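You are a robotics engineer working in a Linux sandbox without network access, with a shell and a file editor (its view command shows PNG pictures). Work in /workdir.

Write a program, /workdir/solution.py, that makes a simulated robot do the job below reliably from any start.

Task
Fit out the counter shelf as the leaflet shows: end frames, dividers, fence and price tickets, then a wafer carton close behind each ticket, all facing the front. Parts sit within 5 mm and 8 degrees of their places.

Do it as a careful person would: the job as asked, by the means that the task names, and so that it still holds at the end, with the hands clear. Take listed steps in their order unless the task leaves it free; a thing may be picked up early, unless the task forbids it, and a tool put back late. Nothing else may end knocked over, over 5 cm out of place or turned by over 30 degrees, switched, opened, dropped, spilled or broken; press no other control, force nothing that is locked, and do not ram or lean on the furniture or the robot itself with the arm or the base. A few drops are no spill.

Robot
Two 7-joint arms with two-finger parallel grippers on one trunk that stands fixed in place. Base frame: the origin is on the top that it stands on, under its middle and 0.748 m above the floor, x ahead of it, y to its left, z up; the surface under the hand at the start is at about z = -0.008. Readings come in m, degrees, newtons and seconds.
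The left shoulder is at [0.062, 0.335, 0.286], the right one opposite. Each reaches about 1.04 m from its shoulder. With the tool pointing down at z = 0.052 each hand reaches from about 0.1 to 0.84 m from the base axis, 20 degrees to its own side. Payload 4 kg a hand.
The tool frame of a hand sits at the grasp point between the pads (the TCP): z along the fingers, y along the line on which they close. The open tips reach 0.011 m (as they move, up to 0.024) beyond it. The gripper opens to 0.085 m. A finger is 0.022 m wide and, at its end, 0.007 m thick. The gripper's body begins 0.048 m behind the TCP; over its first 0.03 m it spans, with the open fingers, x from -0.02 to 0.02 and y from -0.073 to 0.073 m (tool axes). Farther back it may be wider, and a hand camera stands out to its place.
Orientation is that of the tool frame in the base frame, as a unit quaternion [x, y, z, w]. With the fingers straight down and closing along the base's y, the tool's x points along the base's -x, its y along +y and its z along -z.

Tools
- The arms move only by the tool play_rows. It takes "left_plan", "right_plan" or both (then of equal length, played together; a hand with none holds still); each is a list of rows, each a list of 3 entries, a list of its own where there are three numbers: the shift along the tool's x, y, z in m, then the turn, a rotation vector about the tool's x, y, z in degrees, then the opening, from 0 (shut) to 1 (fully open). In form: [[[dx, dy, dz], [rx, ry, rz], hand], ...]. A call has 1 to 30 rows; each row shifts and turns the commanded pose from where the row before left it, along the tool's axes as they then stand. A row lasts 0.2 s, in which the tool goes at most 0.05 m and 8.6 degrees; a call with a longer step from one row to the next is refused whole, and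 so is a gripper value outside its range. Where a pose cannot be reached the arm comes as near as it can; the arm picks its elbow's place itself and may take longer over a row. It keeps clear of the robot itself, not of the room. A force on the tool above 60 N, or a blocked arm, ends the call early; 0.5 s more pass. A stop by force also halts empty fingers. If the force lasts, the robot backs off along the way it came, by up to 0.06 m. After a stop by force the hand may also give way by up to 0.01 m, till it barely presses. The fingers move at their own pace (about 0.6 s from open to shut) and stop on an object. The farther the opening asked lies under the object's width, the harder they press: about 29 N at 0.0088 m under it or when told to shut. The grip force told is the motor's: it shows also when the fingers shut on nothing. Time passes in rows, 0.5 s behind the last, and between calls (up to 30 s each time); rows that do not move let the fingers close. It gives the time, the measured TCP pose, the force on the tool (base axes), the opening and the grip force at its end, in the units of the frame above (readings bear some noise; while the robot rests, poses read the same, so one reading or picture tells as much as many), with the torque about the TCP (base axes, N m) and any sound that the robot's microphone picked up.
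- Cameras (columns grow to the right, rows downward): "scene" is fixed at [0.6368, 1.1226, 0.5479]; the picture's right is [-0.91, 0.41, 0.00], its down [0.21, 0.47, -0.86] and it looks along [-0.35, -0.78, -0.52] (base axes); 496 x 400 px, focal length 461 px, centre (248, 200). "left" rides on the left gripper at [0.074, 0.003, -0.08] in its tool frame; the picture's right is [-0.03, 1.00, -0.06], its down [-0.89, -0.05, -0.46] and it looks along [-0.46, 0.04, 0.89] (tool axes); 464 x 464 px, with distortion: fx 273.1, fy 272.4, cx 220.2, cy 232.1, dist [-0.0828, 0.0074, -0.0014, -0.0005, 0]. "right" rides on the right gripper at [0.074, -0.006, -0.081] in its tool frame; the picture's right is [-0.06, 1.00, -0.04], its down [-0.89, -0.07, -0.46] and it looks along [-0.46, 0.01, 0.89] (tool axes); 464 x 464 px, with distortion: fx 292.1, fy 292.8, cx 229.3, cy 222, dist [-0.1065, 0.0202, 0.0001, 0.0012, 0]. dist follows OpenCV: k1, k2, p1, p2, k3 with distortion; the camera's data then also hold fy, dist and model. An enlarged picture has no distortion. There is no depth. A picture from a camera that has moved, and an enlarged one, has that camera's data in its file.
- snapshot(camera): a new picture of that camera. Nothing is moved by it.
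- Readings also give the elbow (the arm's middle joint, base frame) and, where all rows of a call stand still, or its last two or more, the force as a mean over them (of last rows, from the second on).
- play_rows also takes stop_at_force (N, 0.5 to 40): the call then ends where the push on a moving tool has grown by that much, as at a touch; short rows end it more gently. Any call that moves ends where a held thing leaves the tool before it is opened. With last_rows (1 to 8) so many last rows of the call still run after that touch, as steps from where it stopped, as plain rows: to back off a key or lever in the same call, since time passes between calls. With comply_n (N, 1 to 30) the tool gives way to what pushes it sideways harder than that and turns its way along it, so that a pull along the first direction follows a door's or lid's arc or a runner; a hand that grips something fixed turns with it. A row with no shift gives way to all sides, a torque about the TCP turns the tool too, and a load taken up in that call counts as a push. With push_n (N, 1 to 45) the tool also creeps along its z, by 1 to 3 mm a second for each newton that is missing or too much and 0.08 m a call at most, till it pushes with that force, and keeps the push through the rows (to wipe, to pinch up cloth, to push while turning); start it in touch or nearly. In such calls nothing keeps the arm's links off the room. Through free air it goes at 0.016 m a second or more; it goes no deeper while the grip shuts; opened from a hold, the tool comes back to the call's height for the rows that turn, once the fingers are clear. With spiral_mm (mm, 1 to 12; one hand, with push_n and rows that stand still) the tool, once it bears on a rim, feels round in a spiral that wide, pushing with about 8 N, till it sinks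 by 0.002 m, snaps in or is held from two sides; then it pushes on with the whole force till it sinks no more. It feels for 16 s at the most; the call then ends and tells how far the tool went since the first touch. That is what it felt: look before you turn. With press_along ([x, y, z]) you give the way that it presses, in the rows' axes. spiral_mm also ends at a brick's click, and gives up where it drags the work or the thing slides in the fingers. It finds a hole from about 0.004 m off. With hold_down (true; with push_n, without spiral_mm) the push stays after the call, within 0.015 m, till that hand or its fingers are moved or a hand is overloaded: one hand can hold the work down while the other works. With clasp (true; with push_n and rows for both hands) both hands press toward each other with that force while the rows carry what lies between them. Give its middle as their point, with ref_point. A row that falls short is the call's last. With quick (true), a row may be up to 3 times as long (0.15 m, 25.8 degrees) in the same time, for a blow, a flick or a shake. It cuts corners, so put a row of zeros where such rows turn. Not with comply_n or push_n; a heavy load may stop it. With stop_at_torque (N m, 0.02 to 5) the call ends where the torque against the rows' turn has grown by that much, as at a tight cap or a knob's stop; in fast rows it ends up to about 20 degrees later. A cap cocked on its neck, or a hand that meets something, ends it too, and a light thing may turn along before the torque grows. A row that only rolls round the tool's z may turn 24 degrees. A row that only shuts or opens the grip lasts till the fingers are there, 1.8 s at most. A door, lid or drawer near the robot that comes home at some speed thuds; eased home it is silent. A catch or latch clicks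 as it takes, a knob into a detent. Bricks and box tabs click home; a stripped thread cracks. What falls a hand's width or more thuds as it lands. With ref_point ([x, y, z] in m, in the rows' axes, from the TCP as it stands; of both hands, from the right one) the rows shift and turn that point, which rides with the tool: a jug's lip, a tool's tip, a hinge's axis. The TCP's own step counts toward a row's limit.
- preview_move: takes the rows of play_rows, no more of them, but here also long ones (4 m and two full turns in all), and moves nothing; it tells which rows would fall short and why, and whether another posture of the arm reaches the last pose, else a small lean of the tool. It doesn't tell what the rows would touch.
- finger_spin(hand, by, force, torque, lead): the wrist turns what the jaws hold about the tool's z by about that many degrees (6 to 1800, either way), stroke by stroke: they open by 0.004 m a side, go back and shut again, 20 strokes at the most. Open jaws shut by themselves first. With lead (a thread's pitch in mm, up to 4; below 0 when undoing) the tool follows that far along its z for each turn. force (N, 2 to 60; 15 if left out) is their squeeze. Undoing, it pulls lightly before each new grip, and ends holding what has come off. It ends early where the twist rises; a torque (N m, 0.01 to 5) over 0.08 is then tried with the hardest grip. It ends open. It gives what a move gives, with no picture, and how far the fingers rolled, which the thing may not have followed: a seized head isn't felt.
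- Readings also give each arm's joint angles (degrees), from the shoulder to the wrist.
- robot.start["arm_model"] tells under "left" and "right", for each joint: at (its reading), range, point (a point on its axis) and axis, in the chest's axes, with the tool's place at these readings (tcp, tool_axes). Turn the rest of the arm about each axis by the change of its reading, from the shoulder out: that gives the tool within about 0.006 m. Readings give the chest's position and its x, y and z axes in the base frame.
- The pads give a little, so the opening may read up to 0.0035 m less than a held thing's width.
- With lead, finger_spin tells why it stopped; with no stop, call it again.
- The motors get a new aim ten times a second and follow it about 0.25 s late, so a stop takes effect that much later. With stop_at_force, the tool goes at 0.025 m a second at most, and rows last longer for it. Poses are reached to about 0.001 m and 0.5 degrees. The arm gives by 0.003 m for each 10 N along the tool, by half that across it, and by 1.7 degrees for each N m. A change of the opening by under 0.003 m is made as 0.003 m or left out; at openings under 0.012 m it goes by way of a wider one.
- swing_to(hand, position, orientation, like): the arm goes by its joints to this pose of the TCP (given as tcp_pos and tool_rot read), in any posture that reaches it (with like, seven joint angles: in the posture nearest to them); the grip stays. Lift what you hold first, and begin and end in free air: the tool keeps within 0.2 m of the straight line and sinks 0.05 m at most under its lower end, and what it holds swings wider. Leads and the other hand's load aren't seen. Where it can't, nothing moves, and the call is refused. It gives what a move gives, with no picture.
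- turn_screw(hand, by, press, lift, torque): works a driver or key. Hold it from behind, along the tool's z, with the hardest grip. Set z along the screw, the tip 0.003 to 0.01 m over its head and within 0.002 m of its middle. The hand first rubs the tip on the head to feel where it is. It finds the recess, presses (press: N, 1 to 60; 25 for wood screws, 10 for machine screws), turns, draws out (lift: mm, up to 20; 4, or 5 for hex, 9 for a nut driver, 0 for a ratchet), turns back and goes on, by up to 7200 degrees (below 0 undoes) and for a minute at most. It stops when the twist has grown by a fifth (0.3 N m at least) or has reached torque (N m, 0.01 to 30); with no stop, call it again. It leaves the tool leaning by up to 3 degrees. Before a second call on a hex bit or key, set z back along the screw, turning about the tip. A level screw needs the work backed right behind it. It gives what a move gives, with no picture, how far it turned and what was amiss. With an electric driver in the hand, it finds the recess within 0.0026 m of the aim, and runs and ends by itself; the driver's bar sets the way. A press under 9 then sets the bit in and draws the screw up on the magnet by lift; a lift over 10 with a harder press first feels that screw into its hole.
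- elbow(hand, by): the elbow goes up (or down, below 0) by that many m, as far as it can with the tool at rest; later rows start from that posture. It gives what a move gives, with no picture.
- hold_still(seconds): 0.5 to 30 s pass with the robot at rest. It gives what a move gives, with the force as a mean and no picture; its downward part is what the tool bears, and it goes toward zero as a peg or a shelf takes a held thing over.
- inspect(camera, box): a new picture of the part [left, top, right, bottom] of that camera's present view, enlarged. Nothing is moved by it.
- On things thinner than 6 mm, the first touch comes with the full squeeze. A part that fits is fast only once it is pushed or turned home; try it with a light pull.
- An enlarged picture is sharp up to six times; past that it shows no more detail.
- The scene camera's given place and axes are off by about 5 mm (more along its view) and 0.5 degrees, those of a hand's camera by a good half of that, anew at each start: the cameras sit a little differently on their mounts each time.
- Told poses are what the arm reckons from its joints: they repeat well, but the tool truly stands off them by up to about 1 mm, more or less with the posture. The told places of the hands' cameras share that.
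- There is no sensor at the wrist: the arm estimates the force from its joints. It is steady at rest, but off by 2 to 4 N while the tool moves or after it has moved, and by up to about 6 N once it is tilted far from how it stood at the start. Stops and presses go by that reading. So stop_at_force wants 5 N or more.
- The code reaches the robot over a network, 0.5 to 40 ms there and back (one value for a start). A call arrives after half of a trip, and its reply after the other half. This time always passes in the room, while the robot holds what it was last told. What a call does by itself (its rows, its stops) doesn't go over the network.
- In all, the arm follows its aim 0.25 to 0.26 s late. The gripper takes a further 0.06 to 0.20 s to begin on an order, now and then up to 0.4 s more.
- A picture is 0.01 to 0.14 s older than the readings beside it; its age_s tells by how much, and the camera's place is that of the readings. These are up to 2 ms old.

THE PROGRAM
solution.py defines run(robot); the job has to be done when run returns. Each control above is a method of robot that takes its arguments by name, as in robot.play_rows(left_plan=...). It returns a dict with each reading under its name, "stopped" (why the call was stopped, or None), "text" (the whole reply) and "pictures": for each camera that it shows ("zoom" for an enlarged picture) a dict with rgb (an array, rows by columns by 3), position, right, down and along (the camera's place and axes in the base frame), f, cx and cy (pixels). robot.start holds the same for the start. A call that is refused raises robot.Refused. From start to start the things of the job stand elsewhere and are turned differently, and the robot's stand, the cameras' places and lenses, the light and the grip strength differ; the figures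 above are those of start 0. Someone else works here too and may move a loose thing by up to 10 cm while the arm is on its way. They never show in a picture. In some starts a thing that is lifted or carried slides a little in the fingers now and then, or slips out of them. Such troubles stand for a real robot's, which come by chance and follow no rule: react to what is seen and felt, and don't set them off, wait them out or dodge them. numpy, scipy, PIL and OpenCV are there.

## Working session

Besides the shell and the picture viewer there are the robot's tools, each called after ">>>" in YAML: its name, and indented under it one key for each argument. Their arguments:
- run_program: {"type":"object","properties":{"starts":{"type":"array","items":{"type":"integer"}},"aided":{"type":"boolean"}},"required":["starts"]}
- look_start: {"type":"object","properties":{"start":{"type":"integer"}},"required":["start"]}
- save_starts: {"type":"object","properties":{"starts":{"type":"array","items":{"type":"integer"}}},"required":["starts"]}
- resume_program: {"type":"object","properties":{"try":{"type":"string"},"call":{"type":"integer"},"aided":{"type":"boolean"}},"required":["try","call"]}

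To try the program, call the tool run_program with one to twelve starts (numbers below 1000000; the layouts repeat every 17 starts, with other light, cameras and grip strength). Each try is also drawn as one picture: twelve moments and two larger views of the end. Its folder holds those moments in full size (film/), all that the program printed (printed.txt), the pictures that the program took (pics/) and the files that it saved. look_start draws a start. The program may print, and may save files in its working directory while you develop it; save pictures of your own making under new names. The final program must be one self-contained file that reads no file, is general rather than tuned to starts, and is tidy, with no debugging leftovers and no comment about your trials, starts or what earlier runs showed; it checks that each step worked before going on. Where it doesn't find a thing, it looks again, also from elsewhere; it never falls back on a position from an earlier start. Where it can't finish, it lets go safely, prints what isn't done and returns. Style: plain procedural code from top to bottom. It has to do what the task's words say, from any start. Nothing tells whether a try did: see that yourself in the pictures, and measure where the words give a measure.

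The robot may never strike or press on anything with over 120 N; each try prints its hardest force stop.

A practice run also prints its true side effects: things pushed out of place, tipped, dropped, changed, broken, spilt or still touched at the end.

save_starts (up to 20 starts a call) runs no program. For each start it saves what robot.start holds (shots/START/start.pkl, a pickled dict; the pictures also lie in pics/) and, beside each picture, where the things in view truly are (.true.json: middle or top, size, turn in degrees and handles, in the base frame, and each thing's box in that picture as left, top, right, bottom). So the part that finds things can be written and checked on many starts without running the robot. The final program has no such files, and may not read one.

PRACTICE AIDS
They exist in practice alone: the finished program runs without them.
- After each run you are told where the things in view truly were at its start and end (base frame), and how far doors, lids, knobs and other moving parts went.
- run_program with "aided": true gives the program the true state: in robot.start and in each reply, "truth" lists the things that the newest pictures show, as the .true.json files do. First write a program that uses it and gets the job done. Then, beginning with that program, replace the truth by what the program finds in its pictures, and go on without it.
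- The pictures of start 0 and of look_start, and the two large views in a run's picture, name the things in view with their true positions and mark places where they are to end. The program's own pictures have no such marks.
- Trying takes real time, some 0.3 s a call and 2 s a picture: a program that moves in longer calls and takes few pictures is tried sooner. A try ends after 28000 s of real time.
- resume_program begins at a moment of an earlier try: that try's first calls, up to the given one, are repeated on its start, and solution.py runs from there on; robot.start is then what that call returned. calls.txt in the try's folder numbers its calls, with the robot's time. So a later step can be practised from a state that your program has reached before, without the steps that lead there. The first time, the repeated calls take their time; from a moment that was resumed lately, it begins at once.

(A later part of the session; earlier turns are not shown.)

```bash
cd /workdir && ls src && wc -l src/p*.py && cat src/p4*.py
```

```text
dev.py
old
p1_base.py
p2_shapes.py
p3_vision.py
p4_motion.py
p5_grasps.py
p6_survey.py
p7_job.py
x1.py
x10.py
x11.py
x12.py
x13.py
x14.py
x15.py
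x16.py
x2.py
x3.py
x4.py
x5.py
x6.py
x7.py
x8.py
x9.py
   143 src/p1_base.py
   201 src/p2_shapes.py
   442 src/p3_vision.py
   337 src/p4_motion.py
   234 src/p5_grasps.py
   246 src/p6_survey.py
   491 src/p7_job.py
  2094 total


# ---------------------------------------------------------------- moving

def read(reply):
    world["readings"].update(reply)
    return reply


def tool_pose(hand):
    pose = shift(*world["readings"][hand + "_tcp_pos"])
    pose[:3, :3] = Rotation.from_quat(world["readings"][hand + "_tool_rot"]).as_matrix()
    return pose


def grip_width(hand):
    return float(np.clip(world["readings"][hand + "_grip_width"], 0, FULL_OPENING))


def grip_force(hand):
    return world["readings"][hand + "_grip_force"]


def held_by(hand):
    return next((part for part in world["parts"] if part["hand"] == hand), None)


def rest(seconds=0.5):
    read(world["robot"].hold_still(seconds=seconds))


def steady_grip_force(hand):
    """The mean of a few readings, since one alone is too noisy for a gentle grip."""
    forces = [grip_force(hand)]
    for _ in range(3):
        rest()
        forces.append(grip_force(hand))
    return np.mean(forces)


def posture(hand, pose):
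    """The elbow's place and the last joint's angle at this pose with the elbow up, or None if out of reach."""
    reach = wrist_of(pose) - SHOULDER[hand]
    span = length(reach)
    if not 0.245 < span < 0.725 or length(reach[:2]) < 0.1 or unit(reach[:2])[0] < -0.8:
        return None
    pitch = np.degrees(np.arccos(reach[2] / span)
                       - np.arccos((UPPER_ARM ** 2 + span ** 2 - FOREARM ** 2) / (2 * UPPER_ARM * span)))
    bend = np.degrees(np.arccos((span ** 2 - UPPER_ARM ** 2 - FOREARM ** 2) / (2 * UPPER_ARM * FOREARM)))
    upper_arm = turn("z", np.degrees(np.arctan2(reach[1], reach[0]))) @ turn("y", pitch)
    wrist = (upper_arm @ turn("y", bend))[:3, :3].T @ pose[:3, :3]
    roll, flex, twist = np.degrees([np.arctan2(wrist[1, 2], wrist[0, 2]), np.arccos(np.clip(wrist[2, 2], -1, 1)),
                                    np.arctan2(wrist[2, 1], wrist[2, 0])])
    if pitch < -15 or abs(roll) > 120 or not 8 < flex < 112 or abs(twist) > 168:
        return None
    return SHOULDER[hand] + UPPER_ARM * upper_arm[:3, 2], twist


def bearing(hand, numbers):
    """The direction from the shoulder to the hand, seen from above."""
    offset = carry(hand_pose(*numbers), (0, 0, -WRIST_BEHIND_TCP / 2)) - SHOULDER[hand]
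    return np.degrees(np.arctan2(offset[1], offset[0]))


def steps_through(hand, poses, step, swing=7.5):
    """Poses a row apart from the present aim on, turning the way that the last joint allows."""
    here = hand_numbers(tool_pose(hand))
    twist = world["readings"][hand + "_joint angles"][6] * (1 if hand == "right" else -1)
    twist += wrapped(here[3] - bearing(hand, here) - twist)
    steps = []
    for pose in poses:
        there = hand_numbers(pose)
        sweep = wrapped(bearing(hand, there) - bearing(hand, here))
        change = wrapped(there[3] - here[3])
        if abs(change) + abs(sweep) > 25 and abs(twist + change - sweep) > 180:
            change -= 360 * np.sign(twist + change - sweep)
        twist += change - sweep
        there[3] = here[3] + change
        turning = np.hypot(abs(change) + abs(there[4] - here[4]), there[5] - here[5])
        count = int(np.ceil(max(length(there[:3] - here[:3]) / step, turning / swing, 1)))
        steps += [hand_pose(*numbers) for numbers in np.linspace(here, there, count + 1)[1:]]
        here = there
    return steps


def rows_for(hand, steps):
    moves = [inverse(a) @ b for a, b in zip([tool_pose(hand)] + steps, steps)]
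    opening = float(np.clip(world["opening"][hand] / FULL_OPENING, 0, 1))
    return [[m[:3, 3].tolist(), rotation_vector(m).tolist(), opening] for m in moves]


def in_reach(hand, poses):
    rows = rows_for(hand, steps_through(hand, poses, step=0.3, swing=50))
    try:
        return "fall short" not in world["robot"].preview_move(**{hand + "_plan": rows})["text"]
    except world["robot"].Refused:
        return False


def play(hand, poses, step=0.035, **options):
    """Lead the hand through the poses. Returns None, or why it did not get there.

    The elbow may sag toward the wall, and quickly so while the tool is slanted; it is lifted between the calls.
    """
    steps = steps_through(hand, poses, step)
    count = 30 if options or all(pose[2, 2] < -0.79 for pose in steps) else 2
    for first in range(0, len(steps), count):
        batch = steps[first:first + count]
        reply = read(world["robot"].play_rows(**{hand + "_plan": rows_for(hand, batch)}, **options))
        miss = inverse(batch[-1]) @ tool_pose(hand)
        if not options and distances(np.array([reply[hand + "_elbow"]]), back_room()).min() < 0.05:
            read(world["robot"].elbow(hand=hand, by=0.08))
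        if reply["stopped"]:
            return reply["stopped"]
        if "out of reach" in reply["text"] and (length(miss[:3, 3]) > 0.003 or length(rotation_vector(miss)) > 1.5):
            return "out of reach"
    return None


def move(hand, *poses, step=0.035):
    why = play(hand, poses, step)
    if why:
        raise Trouble(f"the {hand} hand did not arrive ({why})")


def feel_toward(hand, pose, force=7):
    """Go straight and slowly until something is touched. Returns how far short of the pose that was."""
    why = play(hand, [pose], step=0.004, stop_at_force=force)
    if why and "as was asked" not in why:
        raise Trouble(f"the {hand} hand was stopped ({why})")
    return length((pose - tool_pose(hand))[:3, 3]) if why else 0


def set_opening(hand, opening):
    opening = round(float(np.clip(opening, 0, FULL_OPENING)), 4)
    if opening != world["opening"][hand] or abs(opening - grip_width(hand)) > 0.002:
        world["opening"][hand] = opening
        play(hand, [tool_pose(hand)] * 2)


def load_points(hand):
    """Points all over the hand and what it holds, in the tool frame."""
    points, part = hand_body(round(grip_width(hand), 3))[1], held_by(hand)
    return np.vstack([points, carry(inverse(part["grasp"]), part_body(part["kind"])[1])]) if part else points


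def arm_and_load(hand):
    """The solids of this arm, its column and what it holds, for the other arm to keep clear of."""
    part = held_by(hand)
    load = [part_body(part["kind"])[0] @ inverse(pose_of(part))] if part else []
    return np.vstack([arm_solids(hand), solids_of([column(hand, 0.062)]), *load])


def elbow_room(pose, elbow, points, other_arm):
    """The gap between the other arm and a forearm with these points of its hand."""
    return min(distances(beads(elbow, wrist_of(pose), 0.03), other_arm).min() - 0.045, gap(carry(pose, points[::3]), other_arm))


def way_is_clear(hand, poses, solids, other_arm):
    """Check a way that goes straight up, across and straight down; near its ends it may pass things closely."""
    points, start = load_points(hand), tool_pose(hand)
    tight = min(0.001, *(gap(carry(pose, points), solids) - 0.001 for pose in (start, poses[-1])))
    all_solids, reached = np.vstack([solids, back_room()]), None
    for pose in steps_through(hand, poses, step=0.015):
        arm = posture(hand, pose)
        if reached and (arm is None or abs(arm[1] - reached[1]) > 60):
            return False
        reached = arm
        near_end = any(np.allclose(pose[:2], end[:2], atol=1e-5) for end in (start, poses[-1]))
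        if gap(carry(pose, points), solids if near_end else all_solids) < (tight if near_end else 0.018):
            return False
        from_ends = min(length((pose - end)[:3, 3] * (1, 1, 0.25)) for end in (start, poses[-1]))
        if arm and elbow_room(pose, arm[0], points, other_arm) < min(from_ends / 3 - 0.005, 0.03):
            return False
    return True


def possible_ways(hand, goal):
    """Ways up, across and down to the goal: the straight ones from low to high, then detours from short to long."""
    start = tool_pose(hand)
    ends = np.array([hand_numbers(start), hand_numbers(goal)])
    low, high = ends[:, 2].min(), max(*ends[:, 2], 0.38)

    def way(heights, hubs):
        up, down = (shift(z=max(height - pose[2, 3], 0)) @ pose for pose, height in zip((start, goal), heights))
        return [up, *hubs, down, goal]

    for height in np.arange(low, high + 0.02, 0.02):
        yield way((height, height), [])
    ends[:, 3] = [wrapped(end[3] - bearing(hand, end)) for end in ends]
    detours = []
    for count in (1, 2) * 250:
        hubs = []
        for share in np.sort(chance.random(count)):
            hub = ends[0] + share * (ends[1] - ends[0]) + chance.normal(size=6) * (0.11, 0.11, 0, 20, 5, 0)
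            hub[2] = chance.uniform(low, high)
            hub[3] += bearing(hand, (*hub[:3], 0))
            hubs.append(hand_pose(*hub))
        detours.append(way(chance.uniform(low, high, 2), hubs))
    yield from sorted((poses for poses in detours if all(posture(hand, pose) for pose in poses[1:])),
                      key=lambda poses: length(np.diff([start, *poses], axis=0)[:, :3, 3]).sum())


def way_to(hand, goal, onward=()):
    """A clear way to the goal from which the onward poses are in reach too, or None."""
    solids, other_arm = scenery(), arm_and_load(OTHER[hand])
    clear = (poses for poses in possible_ways(hand, goal) if way_is_clear(hand, poses, solids, other_arm))
    refused = []
    for poses in clear:
        if refused.count(len(poses)) < 2 or len(poses) > 3:
            if in_reach(hand, [*poses, *onward]):
                return poses
            refused.append(len(poses))
        if len(refused) > 15:
            break
    return None


def follow(hand, way):
    """Go along a clear way. Its last stretch is felt out from where it comes close to things."""
    points, solids, descent = load_points(hand), scenery(), beads(*way[-2:], 0.005)
    roomy = [*itertools.takewhile(lambda pose: gap(carry(pose, points), solids) > 0.006, descent)]
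    move(hand, *way[:-1], *roomy[-1:])
    if len(roomy) < len(descent) and feel_toward(hand, way[-1]):
        raise Trouble(f"something is in the way of the {hand} hand")


def feel_upward(hand):
    """Go up a little by touch, if the hand is hemmed in."""
    if gap(carry(tool_pose(hand), load_points(hand)), scenery()) < 0.02:
        feel_toward(hand, shift(z=0.035) @ tool_pose(hand))


def travel(hand, goal, onward=()):
    """Go to the goal by a clear way, if need be from higher up or afresh from the parking place."""
    way = way_to(hand, goal, onward)
    for get_free in (feel_upward, feel_upward, park):
        if not way:
            get_free(hand)
            way = way_to(hand, goal, onward)
    if not way:
        raise Trouble(f"the {hand} hand has no clear way")
    follow(hand, way)


def plumb(hand, height):
    """The tool's pose straight above or below, at this height over the counter or as near it as the arm reaches."""
    pose = tool_pose(hand)
    poses = beads(shift(z=world["counter"] + height - pose[2, 3]) @ pose, pose, 0.01)
    return next((each for each in poses if posture(hand, each)), pose)


def rise(hand, height=0.2):
    """Go straight up toward this height, as far as the robot's own body allows."""
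    poses = beads(plumb(hand, height), tool_pose(hand), 0.02)
    highest = next((pose for pose in poses if pose[2, 3] > poses[-1][2, 3] + 0.003 and in_reach(hand, [pose])), None)
    if highest is not None:
        move(hand, highest, step=0.02)


def park(hand):
    """Take the hand out of the way and untwist its arm, whose elbow wanders as it works."""
    pose, other = hand_pose(*PARKING[hand]), OTHER[hand]
    if length((tool_pose(hand) - pose)[:3, 3]) > 0.015:
        way = way_to(hand, pose)
        if way is None and not held_by(other):
            move(other, *way_to(other, hand_pose(*PARKING[other])) or [])
            way = way_to(hand, pose)
        if way is None:
            rise(hand, 0.34)
        else:
            move(hand, *way)
    twisted = np.abs(np.subtract(world["readings"][hand + "_joint angles"], PARKED_JOINTS[hand])).max() > 15
    if twisted and carry(tool_pose(hand), load_points(hand))[:, 2].min() > world["counter"] + 0.2:
        read(world["robot"].swing_to(hand=hand, position=pose[:3, 3].tolist(), like=PARKED_JOINTS[hand],
                                     orientation=Rotation.from_matrix(pose[:3, :3]).as_quat().tolist()))


def get_ready(hand):
    """Make way for this hand, and untwist its arm if the elbow has wandered far."""
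    park(OTHER[hand])
    if abs(world["readings"][hand + "_joint angles"][2] - PARKED_JOINTS[hand][2]) > 40:
        park(hand)


# ---------------------------------------------------------------- choosing where to look from

@functools.lru_cache(maxsize=None)
def glances():
    """Ways to hold the camera: the hand's turn, the direction from the thing to the camera, and the bother."""
    table = []
    for heading, tilt, lean in itertools.product(range(0, 360, 30), range(-45, 31, 15), range(-30, 31, 15)):
        pose = hand_pose(0, 0, 0, heading, tilt, lean)
        for bother, ray in ((0, (-0.24, 0, 0.97)), (0.4, (0, 0, 1)), (0.4, (-0.3, 0.35, 0.89)), (0.4, (-0.3, -0.35, 0.89))):
            table.append((pose, heading, -pose[:3, :3] @ ray, bother + np.hypot(tilt, lean) / 40))
    return [np.array(column) for column in zip(*table)]


def viewpoints(hand, points, directions, distance, heading, part):
    """Hand poses that show the points from about one of these directions, the best first."""
    turns, headings, toward, bother = glances()
    off = np.degrees(np.arccos(np.clip((toward @ unit(np.atleast_2d(directions)).T).max(1), -1, 1)))
    wanted, weight = (hand_numbers(tool_pose(hand))[3], 1 / 200) if heading is None else (heading, 1 / 10)
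    costs = (bother + off / 8 + weight * np.abs(wrapped(headings - wanted)))[:, None] + [0, 0.6, 1.4, 2.4]
    solids, other_arm = np.vstack([scenery(without=part), arm_solids(OTHER[hand])]), arm_and_load(OTHER[hand])
    low = solids_of([brick((-2, 2), (-2, 2), (-1, world["counter"] + 0.17))])
    obstacles = np.vstack([solids, back_room(), low])
    own_solids, own_points = hand_body(round(grip_width(hand), 3))
    side, found = world["lens"][hand]["rgb"].shape[0], []
    for i, j in zip(*np.unravel_index(np.argsort(costs, axis=None), costs.shape)):
        if len(found) > 5 and costs[i, j] > found[0][0]:
            break
        eye = points.mean(0) + toward[i] * distance * (1, 1.25, 1.5, 1.8)[j]
        pose = shift(*eye) @ turns[i] @ shift(*-world["mount"][hand][:3, 3])
        arm = posture(hand, pose)
        if (arm and gap(carry(pose, own_points[::3]), obstacles) > 0.025
                and elbow_room(pose, arm[0], own_points, other_arm) > 0.04):
            seen = (np.abs(project(lens_at(hand, pose), points) - side / 2) < 0.47 * side).all(1)
            seen &= ~screened(eye, points, np.vstack([solids, own_solids @ inverse(pose)]))
            found = sorted(found + [(costs[i, j] + 6 * (1 - seen.mean()), pose)], key=lambda entry: entry[0])
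    return [pose for _, pose in found[:6]]


def look_at(hand, points, directions, distance, heading=None, part=None):
    """Bring the hand's camera to where it sees the points, and take a picture of them."""
    for pose in viewpoints(hand, points, directions, distance, heading, part):
        way = way_to(hand, pose)
        if way:
            move(hand, *way)
            rest()
            return look(hand, points)
    raise Trouble(f"the {hand} camera has no view")


def from_above(azimuth, slant):
    """The direction that leans from straight up by slant, toward the azimuth."""
    return (turn("z", azimuth) @ turn("y", slant))[:3, 2]
```

```bash
cd /workdir && cat src/p1*.py && cat tmp/ed.py && ls; ls tries 2>/dev/null | tail -30
```

```text
"""Fit out the counter shelf in the leaflet's order: end frames, dividers, tickets, fence, cartons.

Lengths are in metres and angles in degrees. A pose is a 4 x 4 matrix in the base frame. The frame
of a part has its origin under the middle of its foot, x along it, -y to its front and z up.
"""
import contextlib
import functools
import itertools

import cv2
import numpy as np
from scipy.ndimage import gaussian_filter1d, map_coordinates, maximum_filter, maximum_filter1d
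from scipy.optimize import least_squares
from scipy.spatial import cKDTree
from scipy.spatial.transform import Rotation

# The kit at its nominal size; the true size is measured on the shelf. The shelf's origin lies on
# the counter under its middle front socket.
STEPS = ("end frame", "divider", "ticket", "fence", "carton")
COLOURS = ("red", "yellow", "green", "purple")  # left to right, as on the leaflet
LANES = (-0.117, -0.039, 0.039, 0.117)
RAILS = (-0.156, -0.078, 0.0, 0.078, 0.156)
SOCKETS = np.array([(x, y, 0.05) for y in (0.0, 0.1) for x in RAILS]
                   + [(-0.148, -0.024, 0.05), (0.148, -0.024, 0.05)])
RIM_INNER, RIM_OUTER = 0.0044, 0.0068
SIZE = {"end frame": (0.104, 0.004, 0.102), "divider": (0.104, 0.004, 0.062),
        "fence": (0.3, 0.004, 0.059), "ticket": (0.06, 0.003, 0.05), "carton": (0.06, 0.03, 0.125)}
BARS = {"end frame": (0.026, 0.0555, 0.085), "divider": (0.026, 0.045), "fence": (0.026, 0.042)}
SUPPLY_FLOOR, SUPPLY_TOP = 0.004, 0.019
CARTON_ROWS_APART, WEB_WIDTH = 0.065, 0.028  # in the delivery insert
# How busy and how light the print on a front (-1) or a back (1) is at each tenth of the height.
PRINTS = {("ticket", -1): ((0.3, 0.6, 0.9, 1.0, 1.0, 0.5, 0.3, 0.7, 0.5), (0.5, 0.3, -0.3, -0.4, 0.0, 0.7, -0.7, 0.6, -0.4)),
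          ("ticket", 1): ((0.0,) * 9, (0.0,) * 9),
          ("carton", -1): ((0.3, 0.2, 0.2, 0.3, 0.3, 0.4, 0.8, 0.8, 0.3), (-0.3, -0.6, 0.3, 0.5, -0.9, 0.2, 1.0, -0.8, -0.2)),
          ("carton", 1): ((0.4, 0.8, 0.9, 0.9, 0.5, 0.1, 0.3, 0.3, 0.1), (-0.5, -0.2, 0.2, 0.8, 0.1, -0.9, 0.3, 0.6, -0.3))}

# The robot.
HANDS = ("left", "right")
OTHER = {"left": "right", "right": "left"}
SHOULDER = {"left": np.array([0.06, 0.33, 0.286]), "right": np.array([0.06, -0.33, 0.286])}
POLE = (0, 0, 0.1), (-0.136, 0, 0.647)
UPPER_ARM, FOREARM, WRIST_BEHIND_TCP = 0.4208, 0.3143, 0.3095
FULL_OPENING, PINCH_DEPTH = 0.085, 0.006
PARKING = {"left": (0.22, 0.6, 0.34, 50), "right": (0.3, -0.1, 0.37, 45)}
PARKED_JOINTS = {"left": [-39, 0, 20, 101, 0, 80, 10], "right": [44, 3, 0, 92, 0, 85, 1]}

# What a detour is worth when grasps are weighed against each other.
EXTRA_CARRY, HAND_OVER = 4, 16

UP = np.array([0.0, 0.0, 1.0])
world = {}
chance = np.random.default_rng(0)


class Trouble(Exception):
    """A step did not work out."""


# ---------------------------------------------------------------- geometry

def shift(x=0.0, y=0.0, z=0.0):
    pose = np.eye(4)
    pose[:3, 3] = x, y, z
    return pose


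def turn(axis, degrees):
    i, j = {"x": (1, 2), "y": (2, 0), "z": (0, 1)}[axis]
    c, s = np.cos(np.radians(degrees)), np.sin(np.radians(degrees))
    pose = np.eye(4)
    pose[i, i], pose[i, j], pose[j, i], pose[j, j] = c, -s, s, c
    return pose


def nudge(six):
    """The pose made of a shift and a rotation vector (in radians)."""
    pose = shift(*six[:3])
    pose[:3, :3] = cv2.Rodrigues(np.array(six[3:6], float))[0]
    return pose


def about(pivot, change):
    """A change given in the pivot's frame, as it acts in the frame that the pivot is given in."""
    return pivot @ change @ inverse(pivot)


def inverse(pose):
    return np.linalg.inv(pose)


def carry(pose, points):
    return np.asarray(points, float) @ pose[:3, :3].T + pose[:3, 3]


def rotation_vector(pose):
    return np.degrees(Rotation.from_matrix(pose[:3, :3]).as_rotvec())


def angle_between(a, b):
    return length(rotation_vector(inverse(a) @ b))


def yaw_of(pose):
    return np.degrees(np.arctan2(pose[1, 0], pose[0, 0]))


def wrapped(degrees):
    return (degrees + 180) % 360 - 180


def length(vectors):
    return np.linalg.norm(vectors, axis=-1)


def unit(vectors):
    return vectors / np.maximum(length(vectors), 1e-12)[..., None]


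def scaled(x=0.0, y=0.0, z=0.0):
    """A shift given in the kit's nominal measures."""
    return shift(*world["scale"] * np.array([x, y, z]))


def size_of(kind):
    return world["scale"] * np.array(SIZE[kind])


def corners(size, floor=0.0):
    """The corners of a box that stands on its frame's origin, from the height floor up."""
    return np.array([(x * size[0], y * size[1], z)
                     for z in (floor, size[2]) for x in (-0.5, 0.5) for y in (-0.5, 0.5)])


def hand_pose(x, y, z, heading, tilt=0.0, lean=0.0):
    """Fingers down, the camera's side toward heading; tilt leans the wrist to that side."""
    return shift(x, y, z) @ turn("z", heading) @ turn("x", 180 + lean) @ turn("y", -tilt)


def hand_numbers(pose):
    """The arguments of hand_pose that give this pose."""
    heading = np.arctan2(pose[0, 1], -pose[1, 1])
    tilt = np.arctan2(-pose[2, 0], -pose[2, 2])
    return np.r_[pose[:3, 3], np.degrees([heading, tilt, np.arcsin(-pose[2, 1])])]
import re,glob
def _f(n): return glob.glob(f'/workdir/src/p{n}_*.py')[0] if isinstance(n,int) else n
def rep(n,a,b,count=1):
    s=open(_f(n)).read(); assert a in s,('missing',n,a[:60]); assert count!=1 or s.count(a)==1,('many',n,a[:60]); open(_f(n),'w').write(s.replace(a,b))
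def fun(n,name,new):
    s=open(_f(n)).read(); m=re.search(r'^(@.*\n)?def '+name+r'\(.*?(?=^\n\n(?:def |@|# --)|\Z)'.replace('.*?','[\\s\\S]*?'),s,re.M); assert m,name
    new=new.strip('\n')
    open(_f(n),'w').write(s[:m.start()]+new+'\n'+s[m.end():] if new else s[:m.start()-2]+s[m.end():])
geo0.py
lib0.py
mont.py
off.py
pics
runs
shots
solution.py
src
start0
tmp
```

```bash
cd /workdir && cat src/dev.py src/x16.py; cat tmp/lg.sh tmp/mv.sh; ls runs | tail -14; ls runs/037_3036* ; grep -n "def back_room" -A14 src/p2*.py
```

```text
# ---- development wrapper
import pickle as _pk, time as _tm, traceback as _tb, copy as _cp, sys as _sys, builtins as _bi
np.set_printoptions(precision=4,suppress=True,linewidth=170)
_n=[0]; _truth={}; _LIMIT=1900
class _Proxy:
    def __init__(s,r): s._r=r; s.start=r.start; s.Refused=r.Refused
    def __getattr__(s,k):
        f=getattr(s._r,k)
        def g(**a):
            out=f(**a)
            if k in('snapshot','inspect') and out.get('truth'):
                t=out['truth']; _truth['things']=t['things'] if isinstance(t,dict) else t
            if k=='swing_to':
                with open('moves.txt','a') as fh: _bi.print('[%5.1f] SWING'%out['time'],a['hand'],world['readings'][a['hand']+'_joint angles'],out[a['hand']+'_joint angles'],out['stopped'],file=fh)
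                if out['stopped']: log('   SWING stop',out['stopped'][:80])
            if k=='elbow': log('   ELBOW',a['hand'],world['readings'][a['hand']+'_elbow'],out[a['hand']+'_elbow'],(1000*np.subtract(out[a['hand']+'_tcp_pos'],world['readings'][a['hand']+'_tcp_pos'])).round(1),out['stopped'])
            return out
        return g
_look=look
def look(hand,points=None):
    v=_look(hand,points); _n[0]+=1
    w={k:x for k,x in world.items() if k not in('robot','lens','readings','memo')}
    w['readings']={k:x for k,x in world['readings'].items() if k not in('pictures','truth')}
    if 'lens' in world: w['lens']={h:dict(l,maps={},rgb=np.zeros((464,1,1),np.uint8)) for h,l in world['lens'].items()}
    _pk.dump((dict(v,maps={},truth=_truth.get('things')),w),open('v%03d.pk'%_n[0],'wb')); v['n']=_n[0]
    return v
def log(*a):
    with open('log.txt','a') as f: _bi.print('[%5.1f v%d]'%(world['readings']['time'],_n[0]),*a,file=f)
def print(*a):
    log('PRINT',*a); _bi.print(*a)
_play=play
def play(hand,poses,step=0.035,**o):
    if world['readings']['time']>_LIMIT: raise RuntimeError('dev time limit')
    why=_play(hand,poses,step,**o); r=world['readings']
    if not poses: return why
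    with open('moves.txt','a') as f:
        arm=posture(hand,tool_pose(hand))
        _bi.print('[%5.1f v%d]'%(r['time'],_n[0]),hand[0],[hand_numbers(p).round(3).tolist() for p in poses],'miss',((inverse(poses[-1])@tool_pose(hand))[:3,3]*1000).round(1),'q',r[hand+'_joint angles'],'model',arm and (round(arm[1]),round(1000*length(arm[0]-r[hand+'_elbow']))),'w',r[hand+'_grip_width'],r[hand+'_grip_force'],'F',r[hand+'_contact_force'],why and why[:90],[l for l in r['text'].split('\n') if 'heard' in l],file=f)
    heard=[l for l in r['text'].split('\n') if 'heard' in l]
    if why or heard: log('   stop',hand,_sys._getframe(2).f_code.co_name,'short',(1000*(poses[-1]-tool_pose(hand))[:3,3]).round(1),'F',r[hand+'_contact_force'],why and why[:70],*heard)
    return why
def in_reach(hand,poses):
    rows=rows_for(hand,steps_through(hand,poses,step=0.3,swing=50))
    try: t=world["robot"].preview_move(**{hand+"_plan":rows})["text"]
    except world["robot"].Refused as e: t='fall short REFUSED '+str(e)
    if 'fall short' in t:
        with open('refused.txt','a') as f: _bi.print(_n[0],hand,len(rows),[hand_numbers(p).round(3).tolist() for p in [tool_pose(hand)]+list(poses)],t[:260].replace('\n',' '),file=f)
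    return 'fall short' not in t
def _err(part,pose):
    m=middle_of(part['kind'],pose); c=[t for t in _truth.get('things',[]) if part['kind'] in t['name']]
    if not c: return ''
    t=min(c,key=lambda t:length(t['centre']-m[:3,3]))
    return 'TRUE %s yaw %d tilt %d/%d'%((1000*carry(inverse(m),t['centre'])).round(1),wrapped(t['yaw']-yaw_of(pose)),t['tilt'],np.degrees(np.arccos(np.clip(pose[2,2],-1,1))).round())
_polish=polish
def polish(part,pose,views,*a,**k):
    P,m,s=_polish(part,pose,views,*a,**k); fr=_sys._getframe(1); who=fr.f_code.co_name
    if who in('fit_standing','fit_lying'): who='f'+who[4]+':'+fr.f_back.f_code.co_name
    if who not in('detect','fs:survey'):
        d=inverse(middle_of(part['kind'],pose))@middle_of(part['kind'],P)
        log('   fit',who,name_of(part) if 'review' in who else '','m %.2f s %.2f'%(m,s),(1000*d[:3,3]).round(1),rotation_vector(d).round(1),_err(part,P))
    return P,m,s
_drift=shelf_drift
def shelf_drift(views):
    d=_drift(views); log('   drift',[len(find_rims(v,0.005)[0]) for v in views],None if d is None else ((1000*d[:2,3]).round(1),round(float(yaw_of(d)),2))); return d
def _wrap(name):
    f=globals()[name]
    def g(part,*a):
        log(name,name_of(part),part['hand'] or '',*[(1000*carry(inverse(world['shelf']),p[:3,3])).round() for p in a]); f(part,*a)
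        if name=='take': h=part['hand']; log('   took',h,hand_numbers(tool_pose(h))[3:].round(),'depth',part['grip']['depth'],'w %.4f/%.4f'%(grip_width(h),part['grip']['width']),world['readings'][h+'_grip_force'])
    globals()[name]=g
for _k in('take','set_down','hand_over','examine','search_for','lay_aside','drag'): _wrap(_k)
_sl=slide_insert
def slide_insert(d):
    log('slide',d); _sl(d); log('   slid',round(world['insert drawn out'],4))
_gone=shelf_is_gone
def shelf_is_gone(views):
    g=_gone(views)
    if g: log('   SHELF GONE',len(views))
    return g
_sv=survey
def survey(s):
    log('survey',s); _sv(s); log('   surveyed',[name_of(p) for p in world['parts'] if p['supply']==s and (p['lost'] or p['doubtful'])])
_co=close_gently
def close_gently(hand,width):
    t=world['readings']['time']; _co(hand,width)
    log('   closed in %.1f s, under %.1f, read %.1f, F %.1f'%(world['readings']['time']-t,1000*(width-world['opening'][hand]),1000*(width-grip_width(hand)),grip_force(hand)))
_lower=lower
def lower(part,poses,slack):
    ok=_lower(part,poses,slack); d=inverse(poses[-1])@pose_of(part)
    if not ok: log('   rim',(1000*d[:3,3]).round(1),rotation_vector(d).round(1))
    return ok
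_DROPS={}; _travel=travel
def travel(hand,goal,onward=()):
    part=held_by(hand); i=next((i for i,p in enumerate(world['parts']) if p is part),None)
    if _DROPS.get(i) and _sys._getframe(1).f_code.co_name=='present':
        f=_DROPS[i].pop(0); way=f is not None and way_to(hand,goal,onward)
        if way:
            steps=steps_through(hand,way,0.035); steps=steps+[steps[-1]]*2; k=min(int(f*(len(steps)-2)),27); rows=rows_for(hand,steps[:k+3])
            for r in rows[k:]: r[2]=(part['grip']['width']+0.004)/FULL_OPENING
            read(world['robot'].play_rows(**{hand+'_plan':rows})); log('INJECT drop at row',k,'of',len(steps),(1000*carry(inverse(world['shelf']),pose_of(part)[:3,3])).round())
            play(hand,[tool_pose(hand)]*2); raise Trouble('dropped')
    _travel(hand,goal,onward)
_run=run
def run(robot):
    import os; _bi.print(os.getcwd(),file=open('cwd.txt','w'))
    try: _run(_Proxy(robot))
    except Exception: log(_tb.format_exc()); _bi.print(_tb.format_exc()[-60:])
    _Proxy(robot).snapshot(camera='scene'); _pk.dump(_truth.get('things'),open('endtruth.pk','wb'))
    log('END'); _pk.dump({k:world[k] for k in('shelf','scale','parts')},open('end.pk','wb'))

_LIMIT=4000
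#!/bin/bash
# usage: lg.sh run from to
awk -v a=${2:-0} -v b=${3:-99999} '{t=substr($0,2); t=t+0; if (t>=a && t<=b) print}' /workdir/runs/$1/log.txt | sed -e 's/stopped in row.*changed by as.*//' -e 's/  */ /g' -e 's/\[ /[/g' -e 's/ \]/]/g' -e 's/measure_grasp/mg/' -e 's/array//' | cut -c1-170
#!/bin/bash
awk -v a=$2 -v b=$3 '{t=substr($0,2)+0; if (t>=a && t<=b) print}' /workdir/runs/$1/moves.txt | sed -e 's/\[\[.*\], \[/[/' -e 's/miss.*model [^w]*w/w/' -e 's/stopped in row//' -e 's/None \[\]//' -e 's/, / /g' -e 's/(left hand)//; s/(right hand)//' | cut -c1-130
036_start3034
036_start3035
037_start3036
037_start3037
037_start3038
037_start3039
037_start3040
037_start3041
037_start3042
037_start3043
037_start3044
037_start3045
037_start3046
037_start3047
184:def back_room():
185-    """The room that belongs to the leaflet and to the wall, behind the site where the shelf was first seen."""
186-    wall = solids_of([brick((0.46, 1), (-2, 2), (-1, 2))]) @ turn("z", 45)
187-    if world["site"] is None:
188-        return wall
189-    slope = np.array([[(x, y, z) for y, z in ((0.17, 0), (0.35, 0.27), (0.6, 0.27), (0.6, 0))] for x in (-0.35, 0.4)])
190-    return np.vstack([wall, solids_of([slope]) @ inverse(world["site"])])
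191-
192-
193-def wrist_of(pose):
194-    return pose[:3, 3] - WRIST_BEHIND_TCP * pose[:3, 2]
195-
196-
197-def arm_solids(hand):
198-    """The arm and its hand as they stand now."""ls: cannot access 'runs/037_3036*': No such file or directory
```

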